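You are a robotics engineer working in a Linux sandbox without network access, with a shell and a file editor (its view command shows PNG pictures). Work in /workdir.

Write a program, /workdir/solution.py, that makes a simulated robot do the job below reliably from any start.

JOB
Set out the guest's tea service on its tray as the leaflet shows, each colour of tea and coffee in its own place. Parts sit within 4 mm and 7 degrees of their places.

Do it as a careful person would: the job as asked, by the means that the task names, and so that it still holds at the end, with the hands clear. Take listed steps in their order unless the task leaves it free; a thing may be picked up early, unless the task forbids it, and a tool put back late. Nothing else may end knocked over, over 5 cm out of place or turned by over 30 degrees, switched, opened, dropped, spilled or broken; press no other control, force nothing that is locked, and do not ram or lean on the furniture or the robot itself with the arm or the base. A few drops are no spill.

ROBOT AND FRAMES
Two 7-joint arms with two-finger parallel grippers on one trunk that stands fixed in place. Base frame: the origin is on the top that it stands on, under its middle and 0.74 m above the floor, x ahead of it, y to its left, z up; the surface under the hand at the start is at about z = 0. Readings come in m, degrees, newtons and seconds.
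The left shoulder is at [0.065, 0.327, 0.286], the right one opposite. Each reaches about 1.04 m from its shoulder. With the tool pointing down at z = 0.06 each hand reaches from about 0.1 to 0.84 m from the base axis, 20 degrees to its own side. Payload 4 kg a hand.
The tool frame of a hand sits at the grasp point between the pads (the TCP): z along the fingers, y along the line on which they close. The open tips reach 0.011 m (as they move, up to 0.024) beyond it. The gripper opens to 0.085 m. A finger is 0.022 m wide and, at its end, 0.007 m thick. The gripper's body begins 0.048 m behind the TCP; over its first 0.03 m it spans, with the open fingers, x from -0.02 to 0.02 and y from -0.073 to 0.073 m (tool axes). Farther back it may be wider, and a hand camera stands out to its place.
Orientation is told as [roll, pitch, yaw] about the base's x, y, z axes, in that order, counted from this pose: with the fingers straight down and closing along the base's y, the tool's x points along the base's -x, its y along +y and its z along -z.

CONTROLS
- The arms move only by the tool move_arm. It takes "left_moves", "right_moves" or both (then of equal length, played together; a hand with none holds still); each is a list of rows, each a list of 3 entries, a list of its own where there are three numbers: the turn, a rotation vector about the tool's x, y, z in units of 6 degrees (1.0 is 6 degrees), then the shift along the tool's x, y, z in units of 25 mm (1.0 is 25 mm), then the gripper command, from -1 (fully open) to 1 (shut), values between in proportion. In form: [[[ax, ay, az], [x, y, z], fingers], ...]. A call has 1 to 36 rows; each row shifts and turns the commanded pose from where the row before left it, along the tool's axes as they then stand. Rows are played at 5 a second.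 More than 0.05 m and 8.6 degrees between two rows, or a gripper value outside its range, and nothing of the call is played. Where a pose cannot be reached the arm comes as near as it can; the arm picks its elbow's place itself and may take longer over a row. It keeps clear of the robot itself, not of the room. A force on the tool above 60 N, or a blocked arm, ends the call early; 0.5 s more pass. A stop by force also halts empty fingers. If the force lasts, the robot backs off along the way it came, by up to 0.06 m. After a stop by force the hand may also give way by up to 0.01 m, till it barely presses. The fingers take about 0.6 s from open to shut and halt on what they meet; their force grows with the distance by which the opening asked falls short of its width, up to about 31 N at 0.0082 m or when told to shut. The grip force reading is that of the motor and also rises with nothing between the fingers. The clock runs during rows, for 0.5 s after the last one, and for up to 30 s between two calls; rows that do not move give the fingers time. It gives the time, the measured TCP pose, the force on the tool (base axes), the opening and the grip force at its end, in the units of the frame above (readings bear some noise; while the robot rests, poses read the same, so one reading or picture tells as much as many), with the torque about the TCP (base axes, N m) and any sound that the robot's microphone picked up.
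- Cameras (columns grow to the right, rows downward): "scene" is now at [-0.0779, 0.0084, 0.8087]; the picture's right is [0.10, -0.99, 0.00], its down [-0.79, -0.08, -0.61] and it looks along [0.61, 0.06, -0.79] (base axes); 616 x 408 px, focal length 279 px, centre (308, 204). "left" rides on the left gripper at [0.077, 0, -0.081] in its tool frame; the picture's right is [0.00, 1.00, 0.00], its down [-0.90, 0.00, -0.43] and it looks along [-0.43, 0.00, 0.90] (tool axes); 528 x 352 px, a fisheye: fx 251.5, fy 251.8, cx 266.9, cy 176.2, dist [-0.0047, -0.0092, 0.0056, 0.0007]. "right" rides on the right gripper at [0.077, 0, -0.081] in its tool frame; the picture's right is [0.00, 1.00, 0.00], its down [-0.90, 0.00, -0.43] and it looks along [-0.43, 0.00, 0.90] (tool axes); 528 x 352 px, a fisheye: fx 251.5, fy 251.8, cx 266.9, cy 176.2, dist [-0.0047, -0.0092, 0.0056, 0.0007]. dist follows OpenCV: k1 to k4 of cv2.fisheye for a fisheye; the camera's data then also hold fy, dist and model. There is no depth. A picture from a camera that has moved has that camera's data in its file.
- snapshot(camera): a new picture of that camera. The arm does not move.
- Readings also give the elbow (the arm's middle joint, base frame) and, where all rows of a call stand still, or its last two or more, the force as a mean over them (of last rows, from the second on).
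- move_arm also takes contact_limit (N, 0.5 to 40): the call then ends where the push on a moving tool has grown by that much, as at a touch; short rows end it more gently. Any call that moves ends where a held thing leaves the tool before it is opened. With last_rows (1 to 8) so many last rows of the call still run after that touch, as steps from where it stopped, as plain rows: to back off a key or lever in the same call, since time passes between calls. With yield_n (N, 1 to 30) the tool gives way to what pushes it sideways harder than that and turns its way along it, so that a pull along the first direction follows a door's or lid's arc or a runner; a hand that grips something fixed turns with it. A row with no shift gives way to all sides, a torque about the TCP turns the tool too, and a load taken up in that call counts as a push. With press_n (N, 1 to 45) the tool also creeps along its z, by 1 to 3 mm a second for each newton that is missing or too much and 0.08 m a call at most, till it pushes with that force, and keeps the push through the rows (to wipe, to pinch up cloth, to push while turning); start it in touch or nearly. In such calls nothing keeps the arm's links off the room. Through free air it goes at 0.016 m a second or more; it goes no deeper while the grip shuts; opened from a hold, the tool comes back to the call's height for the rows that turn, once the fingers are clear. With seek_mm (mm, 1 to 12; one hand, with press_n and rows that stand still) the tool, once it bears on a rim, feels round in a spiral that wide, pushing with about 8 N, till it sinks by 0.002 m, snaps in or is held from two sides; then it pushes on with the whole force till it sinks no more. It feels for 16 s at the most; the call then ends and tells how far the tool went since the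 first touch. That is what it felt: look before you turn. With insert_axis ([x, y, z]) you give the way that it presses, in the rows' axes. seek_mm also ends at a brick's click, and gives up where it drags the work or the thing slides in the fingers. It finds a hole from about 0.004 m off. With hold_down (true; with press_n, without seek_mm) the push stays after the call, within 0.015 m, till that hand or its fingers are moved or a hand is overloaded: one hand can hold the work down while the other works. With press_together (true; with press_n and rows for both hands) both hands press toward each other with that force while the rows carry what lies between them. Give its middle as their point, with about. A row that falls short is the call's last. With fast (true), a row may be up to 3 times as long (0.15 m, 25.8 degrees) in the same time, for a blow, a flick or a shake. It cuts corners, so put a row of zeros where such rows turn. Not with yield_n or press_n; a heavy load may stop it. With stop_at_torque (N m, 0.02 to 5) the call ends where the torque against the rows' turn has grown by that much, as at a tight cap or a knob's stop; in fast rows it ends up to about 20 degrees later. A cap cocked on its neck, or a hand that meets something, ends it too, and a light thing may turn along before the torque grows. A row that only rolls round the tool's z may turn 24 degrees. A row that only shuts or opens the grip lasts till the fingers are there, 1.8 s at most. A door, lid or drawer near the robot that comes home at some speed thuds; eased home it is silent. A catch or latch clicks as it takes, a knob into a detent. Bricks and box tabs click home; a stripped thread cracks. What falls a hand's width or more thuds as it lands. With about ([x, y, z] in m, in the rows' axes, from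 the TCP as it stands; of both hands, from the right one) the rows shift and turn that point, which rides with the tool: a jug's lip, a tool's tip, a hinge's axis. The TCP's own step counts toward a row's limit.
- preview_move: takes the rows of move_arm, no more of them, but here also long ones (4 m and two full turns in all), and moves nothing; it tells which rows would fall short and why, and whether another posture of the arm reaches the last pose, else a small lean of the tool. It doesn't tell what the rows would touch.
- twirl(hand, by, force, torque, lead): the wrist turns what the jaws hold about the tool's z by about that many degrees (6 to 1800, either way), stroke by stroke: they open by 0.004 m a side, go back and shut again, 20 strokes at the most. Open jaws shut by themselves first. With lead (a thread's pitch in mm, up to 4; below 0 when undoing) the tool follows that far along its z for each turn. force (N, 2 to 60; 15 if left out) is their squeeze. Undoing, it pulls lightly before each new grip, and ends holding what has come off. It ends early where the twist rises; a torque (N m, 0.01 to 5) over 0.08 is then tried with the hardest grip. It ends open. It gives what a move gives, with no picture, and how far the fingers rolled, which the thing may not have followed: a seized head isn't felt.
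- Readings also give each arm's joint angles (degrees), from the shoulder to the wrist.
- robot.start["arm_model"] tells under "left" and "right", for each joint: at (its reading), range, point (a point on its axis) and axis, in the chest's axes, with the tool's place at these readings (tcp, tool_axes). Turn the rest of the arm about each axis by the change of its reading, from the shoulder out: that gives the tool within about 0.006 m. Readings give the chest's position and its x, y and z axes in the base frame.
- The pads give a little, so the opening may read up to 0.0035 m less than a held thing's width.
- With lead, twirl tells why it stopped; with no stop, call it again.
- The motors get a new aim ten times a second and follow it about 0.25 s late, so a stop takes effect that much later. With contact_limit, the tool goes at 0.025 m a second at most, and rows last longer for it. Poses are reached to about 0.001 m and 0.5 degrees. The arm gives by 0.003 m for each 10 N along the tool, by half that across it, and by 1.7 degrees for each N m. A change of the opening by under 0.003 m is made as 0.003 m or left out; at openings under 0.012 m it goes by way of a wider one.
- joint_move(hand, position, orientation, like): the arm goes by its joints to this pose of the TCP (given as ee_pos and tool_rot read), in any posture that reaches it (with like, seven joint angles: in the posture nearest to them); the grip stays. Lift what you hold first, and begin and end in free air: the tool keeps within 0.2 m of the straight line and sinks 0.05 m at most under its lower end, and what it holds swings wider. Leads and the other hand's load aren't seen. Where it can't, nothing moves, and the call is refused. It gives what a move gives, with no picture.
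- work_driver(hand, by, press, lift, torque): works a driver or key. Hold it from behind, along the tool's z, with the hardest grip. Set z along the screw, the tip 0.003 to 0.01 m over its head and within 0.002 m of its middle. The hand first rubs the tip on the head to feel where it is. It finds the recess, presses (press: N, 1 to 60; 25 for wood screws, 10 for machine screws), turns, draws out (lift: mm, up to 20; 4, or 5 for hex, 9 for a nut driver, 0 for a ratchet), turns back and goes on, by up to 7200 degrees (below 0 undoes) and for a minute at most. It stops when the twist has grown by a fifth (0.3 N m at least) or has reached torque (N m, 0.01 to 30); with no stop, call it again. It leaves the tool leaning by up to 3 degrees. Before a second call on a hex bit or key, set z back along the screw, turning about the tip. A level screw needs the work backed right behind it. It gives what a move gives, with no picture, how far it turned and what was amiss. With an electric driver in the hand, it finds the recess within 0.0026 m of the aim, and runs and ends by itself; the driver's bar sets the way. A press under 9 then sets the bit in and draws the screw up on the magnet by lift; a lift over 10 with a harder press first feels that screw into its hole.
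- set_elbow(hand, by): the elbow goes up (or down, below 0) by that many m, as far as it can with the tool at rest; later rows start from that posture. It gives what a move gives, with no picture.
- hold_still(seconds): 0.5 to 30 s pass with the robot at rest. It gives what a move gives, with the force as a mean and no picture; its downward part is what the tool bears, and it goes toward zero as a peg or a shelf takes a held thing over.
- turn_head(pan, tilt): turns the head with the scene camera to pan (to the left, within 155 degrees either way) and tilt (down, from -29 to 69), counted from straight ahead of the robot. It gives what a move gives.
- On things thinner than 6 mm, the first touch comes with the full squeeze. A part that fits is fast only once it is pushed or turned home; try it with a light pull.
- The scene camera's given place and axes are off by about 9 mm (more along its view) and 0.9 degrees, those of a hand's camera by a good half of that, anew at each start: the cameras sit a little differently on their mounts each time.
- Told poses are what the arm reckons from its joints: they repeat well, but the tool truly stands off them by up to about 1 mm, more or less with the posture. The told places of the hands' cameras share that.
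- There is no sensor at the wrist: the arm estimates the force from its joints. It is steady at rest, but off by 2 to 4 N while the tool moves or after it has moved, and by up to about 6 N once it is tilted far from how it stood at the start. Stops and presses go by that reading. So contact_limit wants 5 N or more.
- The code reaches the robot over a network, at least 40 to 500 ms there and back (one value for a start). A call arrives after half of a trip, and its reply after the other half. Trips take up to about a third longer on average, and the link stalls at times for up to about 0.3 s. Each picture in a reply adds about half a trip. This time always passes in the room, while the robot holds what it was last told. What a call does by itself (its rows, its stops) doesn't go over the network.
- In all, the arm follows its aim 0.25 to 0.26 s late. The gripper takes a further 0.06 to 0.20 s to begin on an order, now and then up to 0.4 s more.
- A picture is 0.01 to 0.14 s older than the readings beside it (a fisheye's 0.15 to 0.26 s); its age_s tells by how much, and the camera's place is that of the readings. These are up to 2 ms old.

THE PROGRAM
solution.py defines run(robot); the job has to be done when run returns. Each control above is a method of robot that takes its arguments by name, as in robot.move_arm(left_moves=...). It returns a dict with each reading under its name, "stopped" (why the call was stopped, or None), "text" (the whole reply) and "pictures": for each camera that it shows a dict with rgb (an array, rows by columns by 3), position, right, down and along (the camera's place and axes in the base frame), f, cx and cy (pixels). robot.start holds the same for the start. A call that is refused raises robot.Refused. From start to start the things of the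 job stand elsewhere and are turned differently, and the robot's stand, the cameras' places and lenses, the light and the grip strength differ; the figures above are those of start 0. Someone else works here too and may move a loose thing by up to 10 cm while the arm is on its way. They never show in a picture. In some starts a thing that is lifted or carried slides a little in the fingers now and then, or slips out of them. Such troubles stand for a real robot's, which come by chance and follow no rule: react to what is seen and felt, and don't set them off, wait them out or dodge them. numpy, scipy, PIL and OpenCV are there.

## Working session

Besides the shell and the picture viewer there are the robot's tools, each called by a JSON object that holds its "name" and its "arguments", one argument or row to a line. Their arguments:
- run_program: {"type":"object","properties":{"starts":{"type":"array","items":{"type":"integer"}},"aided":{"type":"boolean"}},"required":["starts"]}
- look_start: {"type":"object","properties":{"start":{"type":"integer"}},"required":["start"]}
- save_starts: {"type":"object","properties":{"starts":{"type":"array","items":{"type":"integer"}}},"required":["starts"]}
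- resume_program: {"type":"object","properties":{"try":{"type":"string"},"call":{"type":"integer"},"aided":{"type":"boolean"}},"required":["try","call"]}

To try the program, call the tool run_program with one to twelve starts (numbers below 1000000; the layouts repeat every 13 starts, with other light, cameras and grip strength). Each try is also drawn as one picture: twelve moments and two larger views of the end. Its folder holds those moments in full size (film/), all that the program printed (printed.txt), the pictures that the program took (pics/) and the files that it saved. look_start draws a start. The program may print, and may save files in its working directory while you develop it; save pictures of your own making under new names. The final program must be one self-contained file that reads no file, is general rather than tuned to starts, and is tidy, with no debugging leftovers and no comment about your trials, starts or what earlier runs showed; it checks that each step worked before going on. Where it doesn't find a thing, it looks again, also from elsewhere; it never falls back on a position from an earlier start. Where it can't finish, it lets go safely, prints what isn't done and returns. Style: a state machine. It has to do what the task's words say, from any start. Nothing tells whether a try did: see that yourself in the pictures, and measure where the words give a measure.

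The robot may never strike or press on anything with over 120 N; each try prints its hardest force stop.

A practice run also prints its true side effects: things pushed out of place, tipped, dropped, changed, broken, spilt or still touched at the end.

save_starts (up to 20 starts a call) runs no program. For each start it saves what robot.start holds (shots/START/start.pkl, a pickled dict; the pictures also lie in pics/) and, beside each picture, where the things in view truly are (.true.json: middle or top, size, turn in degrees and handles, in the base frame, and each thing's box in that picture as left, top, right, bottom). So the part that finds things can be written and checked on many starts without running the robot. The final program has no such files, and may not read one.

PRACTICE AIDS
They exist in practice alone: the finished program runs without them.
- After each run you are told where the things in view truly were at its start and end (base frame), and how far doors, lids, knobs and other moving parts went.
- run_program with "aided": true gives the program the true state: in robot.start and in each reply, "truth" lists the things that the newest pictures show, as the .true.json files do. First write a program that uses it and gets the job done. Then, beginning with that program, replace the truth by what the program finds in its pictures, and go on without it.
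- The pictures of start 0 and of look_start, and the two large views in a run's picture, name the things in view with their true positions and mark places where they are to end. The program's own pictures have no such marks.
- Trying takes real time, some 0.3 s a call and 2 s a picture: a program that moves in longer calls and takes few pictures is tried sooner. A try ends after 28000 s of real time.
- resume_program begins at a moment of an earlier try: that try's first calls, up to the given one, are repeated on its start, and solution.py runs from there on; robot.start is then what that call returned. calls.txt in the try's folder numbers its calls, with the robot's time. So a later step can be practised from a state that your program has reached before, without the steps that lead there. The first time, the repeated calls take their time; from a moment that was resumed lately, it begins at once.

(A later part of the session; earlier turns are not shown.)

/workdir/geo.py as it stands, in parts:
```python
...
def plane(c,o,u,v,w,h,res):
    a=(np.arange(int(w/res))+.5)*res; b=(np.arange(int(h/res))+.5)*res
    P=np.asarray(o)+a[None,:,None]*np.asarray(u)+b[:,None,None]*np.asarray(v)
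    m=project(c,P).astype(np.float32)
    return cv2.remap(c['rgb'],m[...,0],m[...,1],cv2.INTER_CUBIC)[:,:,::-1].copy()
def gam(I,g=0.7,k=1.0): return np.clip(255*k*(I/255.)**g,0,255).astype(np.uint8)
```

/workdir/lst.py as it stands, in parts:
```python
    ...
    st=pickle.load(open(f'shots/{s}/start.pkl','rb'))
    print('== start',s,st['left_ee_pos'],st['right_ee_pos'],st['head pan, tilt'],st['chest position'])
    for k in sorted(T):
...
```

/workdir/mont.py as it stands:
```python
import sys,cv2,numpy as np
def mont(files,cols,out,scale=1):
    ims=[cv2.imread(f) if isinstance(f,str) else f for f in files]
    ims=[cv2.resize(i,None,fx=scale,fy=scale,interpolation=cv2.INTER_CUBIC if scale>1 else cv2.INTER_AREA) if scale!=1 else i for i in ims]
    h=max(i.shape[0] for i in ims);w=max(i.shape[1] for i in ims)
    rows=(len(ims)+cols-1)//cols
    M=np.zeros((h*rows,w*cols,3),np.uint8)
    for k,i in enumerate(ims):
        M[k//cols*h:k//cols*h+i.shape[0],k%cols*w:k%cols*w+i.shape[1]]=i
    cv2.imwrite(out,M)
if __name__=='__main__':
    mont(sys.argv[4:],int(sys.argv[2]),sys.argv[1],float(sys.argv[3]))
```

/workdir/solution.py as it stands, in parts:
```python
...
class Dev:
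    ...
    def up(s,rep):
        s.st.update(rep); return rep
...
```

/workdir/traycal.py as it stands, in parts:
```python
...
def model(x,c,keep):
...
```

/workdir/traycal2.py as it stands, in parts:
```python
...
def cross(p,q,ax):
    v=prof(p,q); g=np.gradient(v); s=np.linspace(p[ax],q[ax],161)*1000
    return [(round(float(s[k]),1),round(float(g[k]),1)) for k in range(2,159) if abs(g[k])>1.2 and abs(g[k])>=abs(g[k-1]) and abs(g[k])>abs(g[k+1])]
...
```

```bash
cd /workdir
mkdir -p src; cat > src/a_base.py <<'E'
"""Sets out the guest's tea service on its tray, step by step as the leaflet shows."""

import itertools
from dataclasses import dataclass, field

import cv2
import numpy as np
from scipy import ndimage
from scipy.spatial.transform import Rotation

MM = 0.001
EX, EY, EZ = np.eye(3)
DOWN = np.diag([-1.0, 1.0, -1.0])


class Trouble(Exception):
    """A step did not go as planned."""


# --------------------------------------------------------------------------- geometry

def turn(vector):
    """The rotation matrix of a rotation vector."""
    return cv2.Rodrigues(np.asarray(vector, float))[0]


def turn_of(matrix):
    """The rotation vector of a rotation matrix."""
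    return Rotation.from_matrix(matrix).as_rotvec()


def about(axis, degrees):
    return turn(np.asarray(axis, float) * np.radians(degrees))


def unit(v):
    return v / np.maximum(np.linalg.norm(v, axis=-1, keepdims=True), 1e-12)


def wrap(degrees, period=360.0):
    return (degrees + period / 2) % period - period / 2


def heading(v):
    return float(np.degrees(np.arctan2(v[1], v[0])))


def angle_between(a, b):
    return float(np.degrees(np.arccos(np.clip(unit(a) @ unit(b), -1, 1))))


class Pose:
    """A rigid placement: origin p and axes R."""

    def __init__(self, p=(0, 0, 0), R=None):
        self.p = np.array(p, float)
        self.R = np.eye(3) if R is None else np.array(R, float)

    def __matmul__(self, other):
        return Pose(self.p + self.R @ other.p, self.R @ other.R)

    def __call__(self, points):
        return np.asarray(points) @ self.R.T + self.p

    @property
    def inverse(self):
        return Pose(-self.R.T @ self.p, self.R.T)

    @property
    def yaw(self):
        return heading(self.R[:, 0])

    @property
    def tilt(self):
        return angle_between(self.R[:, 2], EZ)

    def shifted(self, by):
        return Pose(self.p + by, self.R)

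    def at_height(self, z):
        return Pose([self.p[0], self.p[1], z], self.R)

    def turned(self, vector, pivot):
        R = turn(vector)
        return Pose(pivot + R @ (self.p - pivot), R @ self.R)


def level(x, y, z, yaw=0.0):
    return Pose([x, y, z], about(EZ, yaw))


def pointing(yaw, pitch=0.0):
    """Tool axes: fingers down, turned by yaw; a positive pitch swings the tips toward the camera's side."""
    return about(EZ, yaw) @ about(EY, pitch) @ DOWN

E
cat > src/c_arm.py <<'E'

# --------------------------------------------------------------------------- the arms

FULL_OPEN = 0.0852
STILL = [0.0, 0.0, 0.0]


class Chain:
    """The kinematics of one arm."""

    def __init__(self, model, chest):
        self.zero = np.radians(model["at"])
        self.limits = np.array(model["range"], float)
        self.points = np.array(model["point"]) + chest
        self.axes = unit(np.array(model["axis"], float))
        axes = Rotation.from_matrix(np.array(model["tool_axes"]).T).as_matrix()
        self.tool = Pose(np.array(model["tcp"]) + chest, axes)
        self.shoulder = np.array([*self.points[0][:2], self.points[1][2]])
        self.sense = float(np.sign(self.axes[0][2]))

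    def forward(self, q):
        """The tool's pose, and the points and axes of the joints, at joint angles q (radians)."""
        R, t, points, axes = np.eye(3), np.zeros(3), [], []
        for point, axis, angle in zip(self.points, self.axes, q - self.zero):
            points.append(R @ point + t)
            axes.append(R @ axis)
            step = turn(axis * angle)
            t = t + R @ (point - step @ point)
            R = R @ step
        return Pose(t, R) @ self.tool, np.array(points), np.array(axes)

    def posture(self, pose, margin=4.0):
        """Joint angles (degrees) with the elbow up that put the tool at pose, or None."""
        wrist = pose.p - 0.31 * pose.R[:, 2] - self.shoulder
        if not 0.29 < np.linalg.norm(wrist) < 0.728:
            return None
        q = np.radians([0.0, 35.0, 0.0, 75.0, 0.0, 70.0, 0.0])
        q[0] = self.sense * np.radians(wrap(heading(wrist) - heading(self.forward(q)[0].p - self.shoulder)))
        tool, _, axes = self.forward(q)
        q[6] = np.radians(wrap(heading(pose.R[:, 1]) - heading(tool.R[:, 1]))) * np.sign(axes[6][2])
        free = [0, 1, 3, 4, 5, 6]
        for _ in range(30):
            tool, points, axes = self.forward(q)
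            error = np.r_[pose.p - tool.p, 0.3 * cv2.Rodrigues(pose.R @ tool.R.T)[0].ravel()]
            if np.linalg.norm(error) < 0.5 * MM:
                q = wrap(np.degrees(q))
                room = np.minimum(q - self.limits[:, 0], self.limits[:, 1] - q)
                return q if room.min() > margin and room[6] > 3 * margin and q[3] > 14 else None
            J = np.r_[np.cross(axes, tool.p - points).T, 0.3 * axes.T][:, free]
            step = np.linalg.solve(J.T @ J + 1e-5 * np.eye(6), J.T @ error)
            q[free] += step * min(1.0, 0.5 / np.abs(step).max())
        return None


class Rig:
    """The robot and its latest readings."""

    def __init__(self, robot):
        self.robot = robot
        self.readings = dict(robot.start)

    def call(self, control, **arguments):
        try:
            reply = getattr(self.robot, control)(**arguments)
        except self.robot.Refused as refusal:
            raise Trouble(f"{control} was refused: {refusal}") from None
        self.readings.update(reply)
        return reply


class Arm:
    """One arm with its gripper and its hand camera."""

    def __init__(self, rig, side):
        self.rig, self.side = rig, side
        self.chain = Chain(rig.readings["arm_model"][side], np.array(rig.readings["chest position"]))
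        self.asked = FULL_OPEN
        self.mount = np.zeros(6)
        self.calibrated = False

    def reading(self, name):
        return self.rig.readings[f"{self.side}_{name}"]

    @property
    def pose(self):
        return Pose(self.reading("ee_pos"),
                    Rotation.from_euler("xyz", self.reading("tool_rot"), degrees=True).as_matrix() @ DOWN)

    @property
    def joints(self):
        return np.array(self.reading("joint angles"))

    @property
    def opening(self):
        return self.reading("opening")

    @property
    def force(self):
        return np.array(self.reading("contact_force"))

    @property
    def grip(self):
        return float(np.clip(1 - 2 * self.asked / FULL_OPEN, -1, 1))

    def play(self, poses, rest=0, **options):
        """Runs the tool through poses, one to a row, then rests; tells why it was stopped, if it was."""
        poses, stopped = list(poses), None
        while not stopped:
            batch, poses = poses[:32], poses[32:]
            rows, last = [], self.pose
            for pose in batch:
                step = last.inverse @ pose
                rows.append([(np.degrees(turn_of(step.R)) / 6).tolist(), (step.p / 0.025).tolist(), self.grip])
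                last = pose
            if not poses:
                rows += [[STILL, STILL, self.grip]] * rest
            stopped = self.rig.call("move_arm", **{f"{self.side}_moves": rows}, **options)["stopped"]
            if not poses:
                break
        return stopped

    @staticmethod
    def line(start, end, pace=0.03, spin=None):
        """Poses along a straight line with an eased start and end; spin is the turn about the vertical."""
        if spin is None:
            spin = wrap(heading(end.R[:, 1]) - heading(start.R[:, 1]))
        rest = turn_of(start.R.T @ about(EZ, -spin) @ end.R)
        swing = abs(spin) + np.degrees(np.linalg.norm(rest))
        count = max(np.linalg.norm(end.p - start.p) / pace, swing / 7.5)
        weights = np.ones(max(1, int(np.ceil(count))))
        if count > 1:
            weights = np.r_[0.5, weights, 0.5]
        return [Pose(start.p + s * (end.p - start.p), about(EZ, s * spin) @ start.R @ turn(s * rest))
                for s in np.cumsum(weights) / weights.sum()]

    def spin_to(self, start, joints, end):
        """The turn about the vertical that leads to end without winding the wrist to its stop."""
        spin = wrap(heading(end.R[:, 1]) - heading(start.R[:, 1]))
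        goal = self.chain.posture(end, margin=0)
        if goal is None:
            return spin
        swing = heading(end.p - self.chain.shoulder) - heading(start.p - self.chain.shoulder)
        wanted = wrap(swing) + self.chain.sense * (goal[6] - joints[6])
        return spin + 360.0 * round((wanted - spin) / 360.0)

    def move(self, *goals, pace=0.03, rest=0, **options):
        """Moves through the goals on straight lines."""
        poses, last, joints = [], self.pose, self.joints
        for goal in goals:
            if np.linalg.norm(turn_of(last.R.T @ goal.R)) > 0.05 or np.linalg.norm(goal.p - last.p)[()] > 0.1:
                spin = self.spin_to(last, joints, goal)
                after = self.chain.posture(goal, margin=0)
                joints = joints if after is None else after
            else:
                spin = None
            poses += self.line(last, goal, pace, spin)
            last = goal
        return self.play(poses, rest, **options)

    def off(self, goal):
        """How far the tool stands from goal, in metres and degrees."""
        pose = self.pose
        return np.linalg.norm(pose.p - goal.p), np.degrees(np.linalg.norm(turn_of(pose.R.T @ goal.R)))

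    def go(self, *goals, pace=0.03, rest=1):
        """Moves through free air, and checks that the tool has arrived."""
        stopped = self.move(*goals, pace=pace, rest=rest)
        distance, angle = self.off(goals[-1])
        if stopped or distance > 5 * MM or angle > 2.5:
            raise Trouble(f"the {self.side} hand fell short: {stopped}")

    def trim(self, goal):
        """Takes out what is left of the way to goal."""
        for _ in range(3):
            distance, angle = self.off(goal)
            if distance < 0.3 * MM and angle < 0.17:
                break
            self.play([goal], rest=1)

    def swing(self, goal):
        """Goes to goal by the joints, which also brings the elbow back up."""
        posture = self.chain.posture(goal, margin=0)
        if posture is None:
            raise Trouble(f"the {self.side} hand does not reach that far")
        angles = Rotation.from_matrix(goal.R @ DOWN).as_euler("xyz", degrees=True)
        self.rig.call("joint_move", hand=self.side, position=goal.p.tolist(), orientation=angles.tolist(),
                      like=posture.tolist())

    def open_to(self, width, rest=2):
        self.asked = float(np.clip(width, 0, FULL_OPEN))
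        return self.play([], rest)

    def picture(self):
        return self.rig.call("snapshot", camera=self.side)["pictures"][self.side]

E
cat > devwrap.py <<'E'

# ---- dev wrapper
import pickle as _pk, time as _tm
class _Rec:
    def __init__(s,r):
        s.r=r; s.start=r.start; s.Refused=r.Refused; s.log=[]; s.st=dict(r.start); s.tag=''; s.n=0; s.f=open('log.pkl','wb')
        _pk.dump(dict(start=r.start),s.f)
    def __getattr__(s,name):
        def f(**kw):
            rep=getattr(s.r,name)(**kw); s.n+=1; s.st.update(rep)
            _pk.dump(dict(n=s.n,call=name,kw=kw,tag=s.tag,pics=rep.get('pictures'),stopped=rep.get('stopped'),text=rep.get('text'),st={k:v for k,v in s.st.items() if k not in('pictures','arm_model','text')}),s.f); s.f.flush()
            return rep
        return f
_run=run
def run(robot):
    global REC
    np.set_printoptions(precision=4,suppress=True,linewidth=200)
    REC=_Rec(robot); t=_tm.time()
    try: _run(REC)
    finally: print('real s',round(_tm.time()-t),'cpu',round(_tm.process_time()),'calls',REC.n)
E
cat > logs.py <<'E'
import pickle,glob
def load(run):
    d=sorted(glob.glob(f'runs/{int(run):03d}_*'))[0] if str(run).isdigit() else run
    out=[]
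    with open(d+'/log.pkl','rb') as f:
        try:
            while True: out.append(pickle.load(f))
        except (EOFError,pickle.UnpicklingError): pass
    return out
def pics(run):
    return [dict(e,cam=c,pic=p) for e in load(run)[1:] for c,p in (e['pics'] or {}).items()]
E
cat > e1.py <<'E'
def aim(t,yaw,el,dist):
    R=pointing(yaw,25.5-el)
    return Pose(np.array(t)-R@[-.43,0,.903]*dist-R@[0.077,0,-0.081],R)
def look(a,t,yaw,el,dist,tag,top=0.2):
    g=aim(t,yaw,el,dist)
    if a.chain.posture(g) is None or a.chain.posture(g.at_height(top)) is None: print('no reach',tag,yaw,el); return
    a.go(a.pose.at_height(top),g.at_height(top),g,rest=2); robot_tag(tag); a.picture()
def robot_tag(t): REC.tag=t
def run(robot):
    rig=Rig(robot); L=Arm(rig,'left'); R=Arm(rig,'right')
    for a,y in((R,-0.5),(L,0.4)):
        t0=rig.readings['clock']; g=Pose([0.42,y,0.33],pointing(-30*a.chain.sense))
        a.swing(g); print(a.joints,a.chain.posture(g).round(),a.off(g),rig.readings['clock']-t0)
    a=L
    for yaw in(0,90,170): look(a,[.53,.065,.01],yaw,15,.28,'tray')
    for t,yaw,el,d,tag in [([.613,.291,.02],90,60,.12,'teal'),([.613,.435,.025],-60,60,.12,'milk'),([.613,.435,.025],-60,25,.13,'milk'),([.7,.2,.015],20,70,.13,'milk2'),([.7,.29,.015],70,70,.12,'teal2'),([.7,.29,.015],30,25,.12,'teal2')]:
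        look(a,t,yaw,el,d,tag,.16)
    a.go(a.pose.at_height(.2),Pose([.25,.42,.2],pointing(90)),Pose([.25,.42,.04],pointing(90)))
    for w in(.0852,.06,.04,.025,.012,0):
        a.open_to(w); robot_tag('f%d'%(w*1000)); a.picture()
        s=a.move(Pose([.25,.42,0],pointing(90)),pace=.002,contact_limit=6)
        print(w,a.opening,a.reading('gripper_force'),a.pose.p,a.force,s)
        a.go(Pose([.25,.42,.035],pointing(90)))
    a.go(a.pose.at_height(.3)); a.go(Pose([.45,.15,.3],pointing(90)))
    R.swing(Pose([.45,-.12,.3],about(EX,62)@pointing(-90)))
    for w in(.0852,.04,.01):
        a.open_to(w); robot_tag('side%d'%(w*1000)); R.picture()
    a.go(Pose([.45,.15,.3],pointing(0))); R.picture()
E
cat > build.sh <<'E'
#!/bin/bash
cat src/*.py "$@" > solution.py
E
chmod +x build.sh; ./build.sh e1.py devwrap.py
```

```text
(no output)
```

{"name": "run_program", "arguments": {
  "starts": [0]
}}

```text
start 0: the program crashed; ended at 0 s after 0 calls; force stops 0; side effects: none; picture: runs/007_start0/film.png
truly, at the start (base frame, m): tea tray middle [0.53, 0.065, 0.017], turned 90.0 degrees; saucer middle [0.449, -0.299, 0.019], turned 93.0 degrees; coffee cup middle [0.694, -0.305, 0.037], turned -148.0 degrees; small water bottle middle [0.419, -0.179, 0.075], turned 93.0 degrees; saucer middle [0.575, -0.292, 0.019], turned 93.0 degrees; coffee cup middle [0.671, -0.188, 0.037], turned 93.0 degrees; small water bottle middle [0.518, -0.172, 0.075], turned 151.0 degrees; welcome card middle [0.584, -0.174, 0.052], turned 93.0 degrees; lower divider middle [0.42, 0.323, 0.025], turned 90.0 degrees; upper divider middle [0.48, 0.323, 0.029], turned 90.0 degrees; breakfast tea carton middle [0.548, 0.363, 0.034], turned 90.0 degrees; mint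 tea carton middle [0.464, 0.461, 0.034], turned -153.0 degrees; camomile tea carton middle [0.548, 0.291, 0.034], turned 90.0 degrees; berry tea carton middle [0.548, 0.435, 0.034], turned 90.0 degrees; coffee capsule middle [0.699, 0.491, 0.014], turned -117.0 degrees; coffee capsule middle [0.613, 0.363, 0.023], turned 90.0 degrees
truly, at the end (base frame, m): tea tray middle [0.53, 0.065, 0.017], turned 90.0 degrees; saucer middle [0.449, -0.299, 0.019], turned 93.0 degrees; coffee cup middle [0.694, -0.305, 0.037], turned -148.0 degrees; small water bottle middle [0.419, -0.179, 0.075], turned 93.0 degrees; saucer middle [0.575, -0.292, 0.019], turned 93.0 degrees; coffee cup middle [0.671, -0.188, 0.037], turned 93.0 degrees; small water bottle middle [0.518, -0.172, 0.075], turned 151.0 degrees; welcome card middle [0.584, -0.174, 0.052], turned 93.0 degrees; lower divider middle [0.42, 0.323, 0.025], turned 90.0 degrees; upper divider middle [0.48, 0.323, 0.029], turned 90.0 degrees; breakfast tea carton middle [0.548, 0.363, 0.034], turned 90.0 degrees; mint tea carton middle [0.464, 0.461, 0.034], turned -153.0 degrees; camomile tea carton middle [0.548, 0.291, 0.034], turned 90.0 degrees; berry tea carton middle [0.548, 0.435, 0.034], turned 90.0 degrees; coffee capsule middle [0.699, 0.491, 0.014], turned -117.0 degrees; coffee capsule middle [0.613, 0.363, 0.023], turned 90.0 degrees
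real s 0 cpu 1 calls 0
Traceback (most recent call last):
  File "solution.py", line 337, in run
    try: _run(REC)
         ~~~~^^^^^
  File "solution.py", line 303, in run
    a.swing(g); print(a.joints,a.chain.posture(g).round(),a.off(g),rig.readings['clock']-t0)
    ~~~~~~~^^^
  File "solution.py", line 279, in swing
    raise Trouble(f"the {self.side} hand does not reach that far")
<run_path>.Trouble: the right hand does not reach that far
```

```bash
cd /workdir
sed -i 's/pointing(-30\*a.chain.sense)/pointing(-70*a.chain.sense)/' e1.py; ./build.sh e1.py devwrap.py; cat > t.py <<'E'
import pickle,time
exec(open('solution.py').read())
st=pickle.load(open('shots/0/start.pkl','rb'))
K={h:Chain(st['arm_model'][h],np.array(st['chest position'])) for h in('left','right')}
t=time.time()
print(K['right'].posture(Pose([.42,-.5,.33],pointing(-70))),K['left'].posture(Pose([.42,.4,.33],pointing(70))),K['left'].posture(Pose([.25,.42,.04],pointing(90))),K['left'].posture(Pose([.45,.15,.3],pointing(0))))
for y in(-90,90):
  print(K['right'].posture(Pose([.45,-.12,.3],about(EX,62)@pointing(y))))
print(time.time()-t)
for t,yaw,el,d,tag in [([.53,.065,.01],0,15,.28,''),([.53,.065,.01],90,15,.28,''),([.53,.065,.01],170,15,.28,''),([.613,.291,.02],90,60,.12,'teal'),([.613,.435,.025],-60,60,.12,'milk'),([.613,.435,.025],-60,25,.13,'milk'),([.7,.2,.015],20,70,.13,'milk2'),([.7,.29,.015],70,70,.12,'teal2'),([.7,.29,.015],30,25,.12,'teal2')]:
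    g=aim(t,yaw,el,d); print(tag,g.p.round(3),K['left'].posture(g),K['left'].posture(g.at_height(.16)) is not None)
E
python3 t.py
```

```text
[-2.54840561e+01  1.22181639e+01  0.00000000e+00  8.83627344e+01
 -3.61505528e-03  7.94281640e+01  1.35483881e+02] [-1.12296382e+01  8.00492687e+00  0.00000000e+00  9.35784574e+01
 -6.46852689e-04  7.84230606e+01  1.21225097e+02] None [ 2.45950165e+01  1.72686136e+01  0.00000000e+00  8.71383313e+01
 -3.22486408e-04  7.55995618e+01  1.55400632e+02]
[ -9.38330211  24.45218884   0.         110.99164417 -63.63065251
  76.4988972  134.60649278]
[ -9.37566207  24.441056     0.         110.98558401 -63.63188466
  76.50174392 -45.41178597]
0.007243633270263672
 [0.519 0.065 0.187] [ 27.09356871  42.28806308   0.          67.41531595  -4.83941021
  79.70724075 154.16114473] True
 [0.53  0.054 0.187] [ 24.92211541  34.44328408   0.          82.35513393 -11.09233875
  59.20553262  70.42443984] True
 [0.541 0.063 0.187] [ 30.9895767   31.8286882    0.          87.1257865    4.79326939
  51.32623956 -23.66694324] True
teal [0.613 0.296 0.057] [20.56181104 56.77487378  0.         73.73026305 35.04266336 67.41889822
 50.45669823] True
milk [0.616 0.43  0.062] [-28.44509087  50.46192024   0.          88.41653341 -46.86612369
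  50.88355665 -57.9342335 ] True
milk [0.624 0.416 0.061] [  -8.59944285   49.44361601    0.           77.45124065    0.58202408
   53.29558096 -111.75346354] True
milk2 [0.69  0.196 0.056] [ 25.86745673  50.53972017   0.         101.06923145 100.16558035
  30.73632162  41.89112611] True
teal2 [0.7   0.289 0.052] [23.2966308  63.19159895  0.         66.85931366 50.73886534 64.66025293
 57.73836374] True
teal2 [0.722 0.303 0.042] [  2.10596951  63.26950276   0.          49.85767362  -0.28803386
  67.30264483 148.00365031] True
```

```bash
cd /workdir; python3 - <<'E'
s=open('e1.py').read()
s=s.replace(",.12,'",",.15,'").replace(",.13,'",",.16,'")
s=s.replace("a.go(a.pose.at_height(.2),Pose([.25,.42,.2],pointing(90)),Pose([.25,.42,.04],pointing(90)))","a.go(a.pose.at_height(.25)); a=R; a.go(Pose([.29,-.58,.3],pointing(-90)),Pose([.29,-.58,.04],pointing(-90)))")
s=s.replace("Pose([.25,.42,0],pointing(90))","Pose([.29,-.58,0],pointing(-90))").replace("Pose([.25,.42,.035],pointing(90))","Pose([.29,-.58,.035],pointing(-90))")
s=s.replace("a.go(a.pose.at_height(.3)); a.go(","a.go(a.pose.at_height(.3)); a.open_to(1); a=L; a.go(").replace("about(EX,62)@pointing(-90)","about(EX,62)@pointing(90)").replace("[.45,-.12,.3]","[.45,0.0,.3]")
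open('e1.py','w').write(s)
E
./build.sh e1.py devwrap.py
```

```text
(no output)
```

{"name": "run_program", "arguments": {
  "starts": [0]
}}

```text
start 0: the program crashed; ended at 35 s after 12 calls; force stops 0; side effects: none; picture: runs/008_start0/film.png
truly, at the start (base frame, m): tea tray middle [0.53, 0.065, 0.017], turned 90.0 degrees; saucer middle [0.449, -0.299, 0.019], turned 93.0 degrees; coffee cup middle [0.694, -0.305, 0.037], turned -148.0 degrees; small water bottle middle [0.419, -0.179, 0.075], turned 93.0 degrees; saucer middle [0.575, -0.292, 0.019], turned 93.0 degrees; coffee cup middle [0.671, -0.188, 0.037], turned 93.0 degrees; small water bottle middle [0.518, -0.172, 0.075], turned 151.0 degrees; welcome card middle [0.584, -0.174, 0.052], turned 93.0 degrees; lower divider middle [0.42, 0.323, 0.025], turned 90.0 degrees; upper divider middle [0.48, 0.323, 0.029], turned 90.0 degrees; breakfast tea carton middle [0.548, 0.363, 0.034], turned 90.0 degrees; mint tea carton middle [0.464, 0.461, 0.034], turned -153.0 degrees; camomile tea carton middle [0.548, 0.291, 0.034], turned 90.0 degrees; berry tea carton middle [0.548, 0.435, 0.034], turned 90.0 degrees; coffee capsule middle [0.699, 0.491, 0.014], turned -117.0 degrees; coffee capsule middle [0.613, 0.363, 0.023], turned 90.0 degrees
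truly, at the end (base frame, m): tea tray middle [0.53, 0.065, 0.017], turned 90.0 degrees; saucer middle [0.449, -0.299, 0.019], turned 93.0 degrees; coffee cup middle [0.694, -0.305, 0.037], turned -148.0 degrees; small water bottle middle [0.419, -0.179, 0.075], turned 93.0 degrees; saucer middle [0.575, -0.292, 0.019], turned 93.0 degrees; coffee cup middle [0.671, -0.188, 0.037], turned 93.0 degrees; small water bottle middle [0.518, -0.172, 0.075], turned 151.0 degrees; welcome card middle [0.584, -0.174, 0.052], turned 93.0 degrees; lower divider middle [0.42, 0.323, 0.025], turned 90.0 degrees; upper divider middle [0.48, 0.323, 0.029], turned 90.0 degrees; breakfast tea carton middle [0.548, 0.363, 0.034], turned 90.0 degrees; camomile tea carton middle [0.548, 0.291, 0.034], turned 90.0 degrees; berry tea carton middle [0.548, 0.435, 0.034], turned 90.0 degrees; coffee capsule middle [0.699, 0.491, 0.014], turned -117.0 degrees; coffee capsule middle [0.613, 0.363, 0.023], turned 90.0 degrees; coffee capsule middle [0.736, 0.279, 0.014], turned -133.0 degrees
[-25.1  12.2   0.7  88.3  -0.3  79.5 135.8] [-25.  12.   0.  88.  -0.  79. 135.] (np.float64(0.0004999999999999894), np.float64(0.14142134726243152)) 3.1
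[ -8.7   8.    3.   93.6  -0.4  78.5 121.8] [-11.   8.   0.  94.  -0.  78. 121.] (np.float64(0.000223606797750004), np.float64(0.09999999999999405)) 6.6
real s 26 cpu 1 calls 11
Traceback (most recent call last):
  File "solution.py", line 337, in run
    try: _run(REC)
         ~~~~^^^^^
  File "solution.py", line 307, in run
    look(a,t,yaw,el,d,tag,.16)
    ~~~~^^^^^^^^^^^^^^^^^^^^^^
  File "solution.py", line 297, in look
    a.go(a.pose.at_height(top),g.at_height(top),g,rest=2); robot_tag(tag); a.picture()
    ~~~~^^^^^^^^^^^^^^^^^^^^^^^^^^^^^^^^^^^^^^^^^^^^^^^^^
  File "solution.py", line 262, in go
    stopped = self.move(*goals, pace=pace, rest=rest)
  File "solution.py", line 253, in move
    return self.play(poses, rest, **options)
           ~~~~~~~~~^^^^^^^^^^^^^^^^^^^^^^^^
  File "solution.py", line 212, in play
    stopped = self.rig.call("move_arm", **{f"{self.side}_moves": rows}, **options)["stopped"]
              ~~~~~~~~~~~~~^^^^^^^^^^^^^^^^^^^^^^^^^^^^^^^^^^^^^^^^^^^^^^^^^^^^^^^
  File "solution.py", line 161, in call
    raise Trouble(f"{control} was refused: {refusal}") from None
<run_path>.Trouble: move_arm was refused: row 1 steps farther than a row can; nothing moved
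```

```bash
cd /workdir; cat > calls.py <<'E'
import sys,re
from logs import *
L=load(sys.argv[1]); a=int(sys.argv[2]); b=int(sys.argv[3]) if len(sys.argv)>3 else 10**6
for e in L[1:]:
    if a<=e['n']<=b:
        kw=e['kw']; h=kw.get('hand') or kw.get('camera') or('left' if 'left_moves' in kw else 'right'); s=e['st']
        if e['call']=='snapshot': print(e['n'],'snap',h,e['tag']); continue
        if h=='scene': continue
        extra=[l for l in e['text'].split('\n') if not re.match(r'(clock|left_|right_|chest|head pan|.*joints allow)',l)]
        print(e['n'],e['call'][:5],h[0],len(kw.get(h+'_moves',[])),{k:v for k,v in kw.items() if k not in(h+'_moves','hand','position','orientation','like')} or '',s['clock'],s[h+'_ee_pos'],s[h+'_tool_rot'],'o',s[h+'_opening'],s[h+'_gripper_force'],'F',s[h+'_contact_force'],[round(q) for q in s[h+'_joint angles']] if len(sys.argv)>4 else '',e['stopped'] or '',' '.join(extra)[:300])
E
python3 calls.py 8 3 99 q
```

```text
3 move_ l 24  15.2 [0.5193, 0.0653, 0.1867] [0.1, 10.6, 0.4] o 0.0852 0.0 F [0.4, -2.0, 0.6] [17, 44, -21, 67, 9, 80, 144]  
4 snap left tray
5 move_ l 18  19.7 [0.5301, 0.0536, 0.1867] [0.0, 10.9, 89.6] o 0.0852 0.1 F [1.3, -0.6, -1.0] [23, 34, -2, 82, -10, 59, 70]  
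6 snap left tray
7 move_ l 17  24.0 [0.5413, 0.0635, 0.1872] [-0.4, 10.4, 170.1] o 0.0852 0.0 F [-0.7, 1.9, -0.4] [46, 33, 24, 87, -12, 52, -10]  
8 snap left tray
9 move_ l 27  30.4 [0.6132, 0.2701, 0.0719] [0.1, -34.5, 90.1] o 0.0852 0.0 F [-1.0, -1.3, 1.3] [30, 57, 15, 71, 22, 68, 58]  
10 snap left teal
11 move_ l 32  34.5 [0.6087, 0.3243, 0.1593] [-0.1, -34.0, 151.8] o 0.0852 0.1 F [1.3, -3.4, 1.6] [10, 69, 16, 25, 1, 117, 28]  left hand out of reach, approached as far as the arm can: row 15 (row 15: joint 6 at its end (1 is at the shoulder); short by 0.006 m and 7.0 degrees)
```

```bash
cd /workdir; python3 - <<'E'
s=open('src/c_arm.py').read()
a=s.index("    def play(self"); b=s.index("    def off(self")
s=s[:a]+'''    def play(self, poses, rest=0, **options):
        """Runs the tool through poses, one to a row, then rests; tells why it was stopped, if it was."""
        poses = list(poses)
        while True:
            batch, poses = poses[:32], poses[32:]
            rows, last = [], self.pose
            for pose in batch:
                step = last.inverse @ pose
                rows.append([(np.degrees(turn_of(step.R)) / 6).tolist(), (step.p / 0.025).tolist(), self.grip])
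                last = pose
            if not poses:
                rows += [[STILL, STILL, self.grip]] * rest
            stopped = self.rig.call("move_arm", **{f"{self.side}_moves": rows}, **options)["stopped"]
            if stopped or not poses:
                return stopped
            distance, angle = self.off(last)
            if distance > 8 * MM or angle > 3:
                return "out of reach"
            poses.insert(0, last)

    def line(self, start, end, joints, pace):
        """Poses along a straight line, turning the way round that keeps the wrist off its stop."""
        (lean0, twist0), (lean1, twist1) = lean_and_twist(start.R), lean_and_twist(end.R)
        spin = wrap(twist1 - twist0)
        if abs(spin) > 3 or np.linalg.norm(end.p - start.p) > 0.05:
            goal = self.chain.posture(end, margin=0)
            if goal is not None:
                swing = heading(end.p - self.chain.shoulder) - heading(start.p - self.chain.shoulder)
                spin += 360 * round((wrap(swing) + self.chain.sense * (goal[6] - joints[6]) - spin) / 360)
                joints = goal
        count = max(np.linalg.norm(end.p - start.p) / pace,
                    (abs(spin) + np.degrees(np.linalg.norm(lean1 - lean0))) / 8)
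        steps = np.ones(1) if count <= 1 else np.r_[0.5, np.ones(int(np.ceil(count - 1))), 0.5]
        return [Pose(start.p + s * (end.p - start.p), turn(lean0 + s * (lean1 - lean0)) @ pointing(twist0 + s * spin))
                for s in np.cumsum(steps) / steps.sum()], joints

    def move(self, *goals, pace=0.03, rest=0, **options):
        """Moves through the goals on straight lines; tells why it was stopped, if it was."""
        poses, last, joints = [], self.pose, self.joints
        for goal in goals:
            part, joints = self.line(last, goal, joints, pace)
            poses += part
            last = goal
        return self.play(poses, rest, **options)

'''+s[b:]
open('src/c_arm.py','w').write(s)
s=open('src/a_base.py').read()
s+='''
def lean_and_twist(R):
    """Splits tool axes into a lean from the vertical (a rotation vector) and the yaw before it."""
    lean = unit(np.cross(-EZ, R[:, 2])) * np.radians(angle_between(-EZ, R[:, 2]))
    return lean, heading((turn(-lean) @ R @ DOWN)[:, 0])

'''
open('src/a_base.py','w').write(s)
s=open('e1.py').read()
s=s.replace("    for yaw in(0,90,170): look(a,[.53,.065,.01],yaw,15,.28,'tray')\n","    for yaw in(0,90,170): look(a,[.53,.065,.01],yaw,15,.28,'tray')\n")
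open('e1.py','w').write(s)
E
./build.sh e1.py devwrap.py
```

```text
(no output)
```

{"name": "run_program", "arguments": {
  "starts": [0]
}}

```text
start 0: the program ran to its end; ended at 136 s after 60 calls; force stops 0; side effects: none; picture: runs/009_start0/film.png
truly, at the start (base frame, m): tea tray middle [0.53, 0.065, 0.017], turned 90.0 degrees; saucer middle [0.449, -0.299, 0.019], turned 93.0 degrees; coffee cup middle [0.694, -0.305, 0.037], turned -148.0 degrees; small water bottle middle [0.419, -0.179, 0.075], turned 93.0 degrees; saucer middle [0.575, -0.292, 0.019], turned 93.0 degrees; coffee cup middle [0.671, -0.188, 0.037], turned 93.0 degrees; small water bottle middle [0.518, -0.172, 0.075], turned 151.0 degrees; welcome card middle [0.584, -0.174, 0.052], turned 93.0 degrees; lower divider middle [0.42, 0.323, 0.025], turned 90.0 degrees; upper divider middle [0.48, 0.323, 0.029], turned 90.0 degrees; breakfast tea carton middle [0.548, 0.363, 0.034], turned 90.0 degrees; mint tea carton middle [0.464, 0.461, 0.034], turned -153.0 degrees; camomile tea carton middle [0.548, 0.291, 0.034], turned 90.0 degrees; berry tea carton middle [0.548, 0.435, 0.034], turned 90.0 degrees; coffee capsule middle [0.699, 0.491, 0.014], turned -117.0 degrees; coffee capsule middle [0.613, 0.363, 0.023], turned 90.0 degrees
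truly, at the end (base frame, m): tea tray middle [0.53, 0.065, 0.017], turned 90.0 degrees; saucer middle [0.449, -0.299, 0.019], turned 93.0 degrees; coffee cup middle [0.694, -0.305, 0.037], turned -148.0 degrees; small water bottle middle [0.419, -0.179, 0.075], turned 93.0 degrees; saucer middle [0.575, -0.292, 0.019], turned 93.0 degrees; coffee cup middle [0.671, -0.188, 0.037], turned 93.0 degrees; small water bottle middle [0.518, -0.172, 0.075], turned 151.0 degrees; welcome card middle [0.584, -0.174, 0.052], turned 93.0 degrees; lower divider middle [0.42, 0.323, 0.025], turned 90.0 degrees; upper divider middle [0.48, 0.323, 0.029], turned 90.0 degrees; breakfast tea carton middle [0.548, 0.363, 0.034], turned 90.0 degrees; mint tea carton middle [0.464, 0.461, 0.034], turned -153.0 degrees; camomile tea carton middle [0.548, 0.291, 0.034], turned 90.0 degrees; berry tea carton middle [0.548, 0.435, 0.034], turned 90.0 degrees; coffee capsule middle [0.699, 0.491, 0.014], turned -117.0 degrees; coffee capsule middle [0.613, 0.363, 0.023], turned 90.0 degrees
[-24.6  12.2   1.5  88.3  -0.5  79.6 136.2] [-25.  12.   0.  88.  -0.  79. 135.] (np.float64(0.0009643650760992353), np.float64(0.22360677504513013)) 3.1
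[-10.6   7.9   0.9  93.7  -0.2  78.3 121.5] [-11.   8.   0.  94.  -0.  78. 121.] (np.float64(0.0005385164807134426), np.float64(0.1)) 6.6
0.0852 0.0852 0.2 [ 0.2901 -0.5799  0.0111] [ 1.2 -0.3  2.8] stopped in row 18 (right hand): the force on the tool changed by as much as was asked; the commanded pose now lies on the row's line, as far along as the tool got
0.06 0.0604 0.6 [ 0.2902 -0.5804  0.0188] [0.3 0.9 2. ] stopped in row 12 (right hand): the force on the tool changed by as much as was asked; the commanded pose now lies on the row's line, as far along as the tool got
0.04 0.0405 0.0 [ 0.2898 -0.5799  0.0224] [0.7 1.8 0.1] stopped in row 10 (right hand): the force on the tool changed by as much as was asked; the commanded pose now lies on the row's line, as far along as the tool got
0.025 0.0252 0.1 [ 0.2898 -0.5794  0.024 ] [0.  2.9 1.1] stopped in row 9 (right hand): the force on the tool changed by as much as was asked; the commanded pose now lies on the row's line, as far along as the tool got
0.012 0.0121 0.0 [ 0.29   -0.581   0.0245] [-0.5  3.4  1.5] stopped in row 9 (right hand): the force on the tool changed by as much as was asked; the commanded pose now lies on the row's line, as far along as the tool got
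0 0.0 23.5 [ 0.2902 -0.5798  0.0241] [0.1 2.  1. ] stopped in row 9 (right hand): the force on the tool changed by as much as was asked; the commanded pose now lies on the row's line, as far along as the tool got
real s 91 cpu 1 calls 60
```

```bash
cd /workdir
cat > t.py <<'E'
from logs import *
from geo import *
from mont import mont
P=pics(9); print([(i,p['tag']) for i,p in enumerate(P)])
D={}
for p in P: D.setdefault(p['tag'],[]).append(p['pic']['rgb'][:,:,::-1])
def cr(im,x,y,w,h,s): return cv2.resize(gam(im[y:y+h,x:x+w],.7),None,fx=s,fy=s,interpolation=cv2.INTER_CUBIC)
I=[cr(D['teal'][0],207,116,120,120,3),cr(D['milk'][0],207,116,120,120,3),cr(D['milk2'][0],207,116,120,120,3),cr(D['teal2'][0],207,116,120,120,3)]+[cr(gam(i,.6),177,20,180,180,2) for i in D['side85']+D['side40']+D['side10']]
mont(I,4,'v/a.png')
E
python3 t.py
```

```text
[(0, 'tray'), (1, 'tray'), (2, 'tray'), (3, 'teal'), (4, 'milk'), (5, 'milk'), (6, 'milk2'), (7, 'teal2'), (8, 'teal2'), (9, 'f85'), (10, 'f60'), (11, 'f40'), (12, 'f25'), (13, 'f12'), (14, 'f0'), (15, 'side85'), (16, 'side40'), (17, 'side10'), (18, 'side10')]
```

View /workdir/v/a.png

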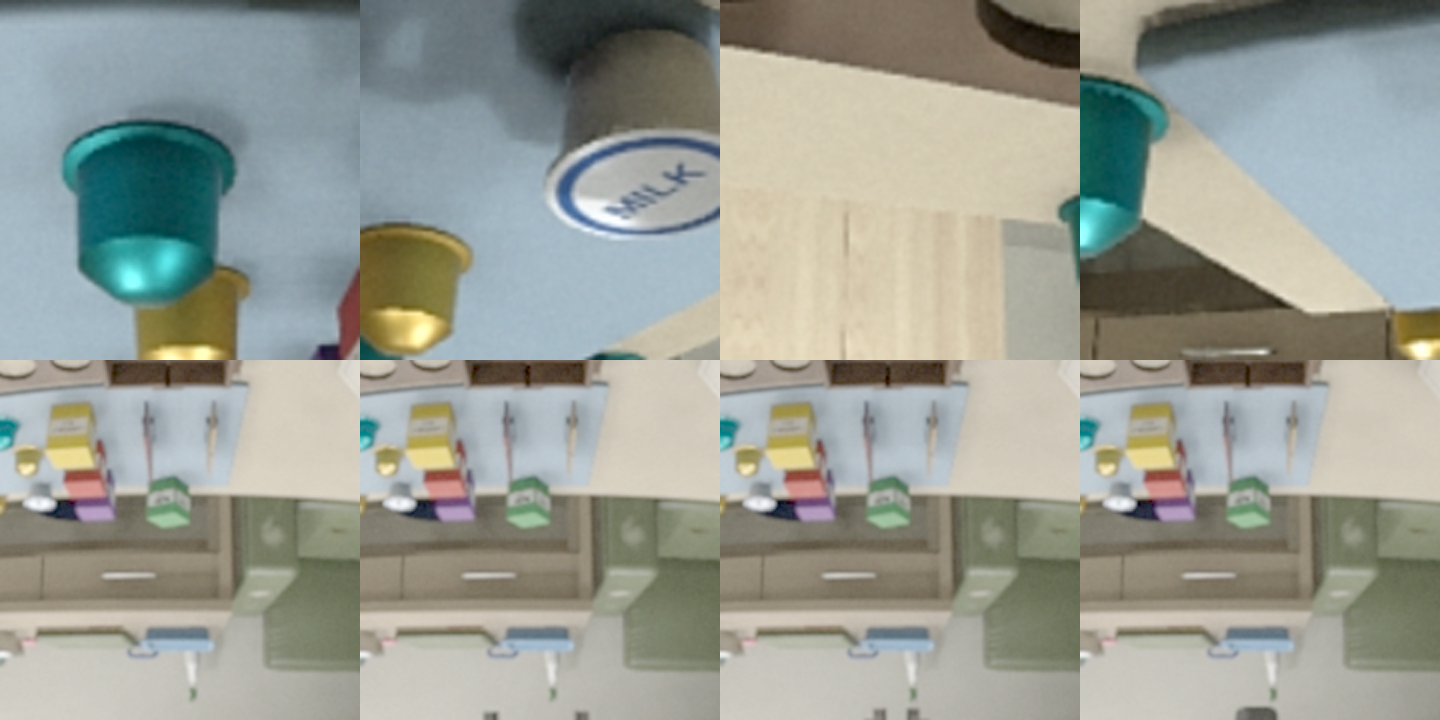

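```bash
cd /workdir; cat > t.py <<'E'
from logs import *
from geo import *
from mont import mont
P=pics(9); I=[]
for i in(15,16,17,18):
    p=P[i]; t=np.array(p['st']['left_ee_pos'])
    im=gam(plane(p['pic'],t+[-.1,0,.16],[1,0,0],[0,0,-1],.2,.2,.0005),.45)
    for k in range(-8,9,2):
        x=int((k*.01+.1)/.0005); cv2.line(im,(x,392),(x,400),(0,0,255)); cv2.putText(im,str(k),(x-8,388),0,0.35,(0,0,255))
    for k in range(-2,15,2):
        x=int((.16-k*.01)/.0005); cv2.line(im,(0,x),(8,x),(0,0,255)); cv2.putText(im,str(k),(10,x+4),0,0.35,(0,0,255))
    I.append(im)
print(p['pic']['position'],t)
mont(I,4,'v/a.png')
E
python3 t.py
```

```text
[ 0.4508 -0.1075  0.2693] [0.4497 0.1494 0.2998]
```

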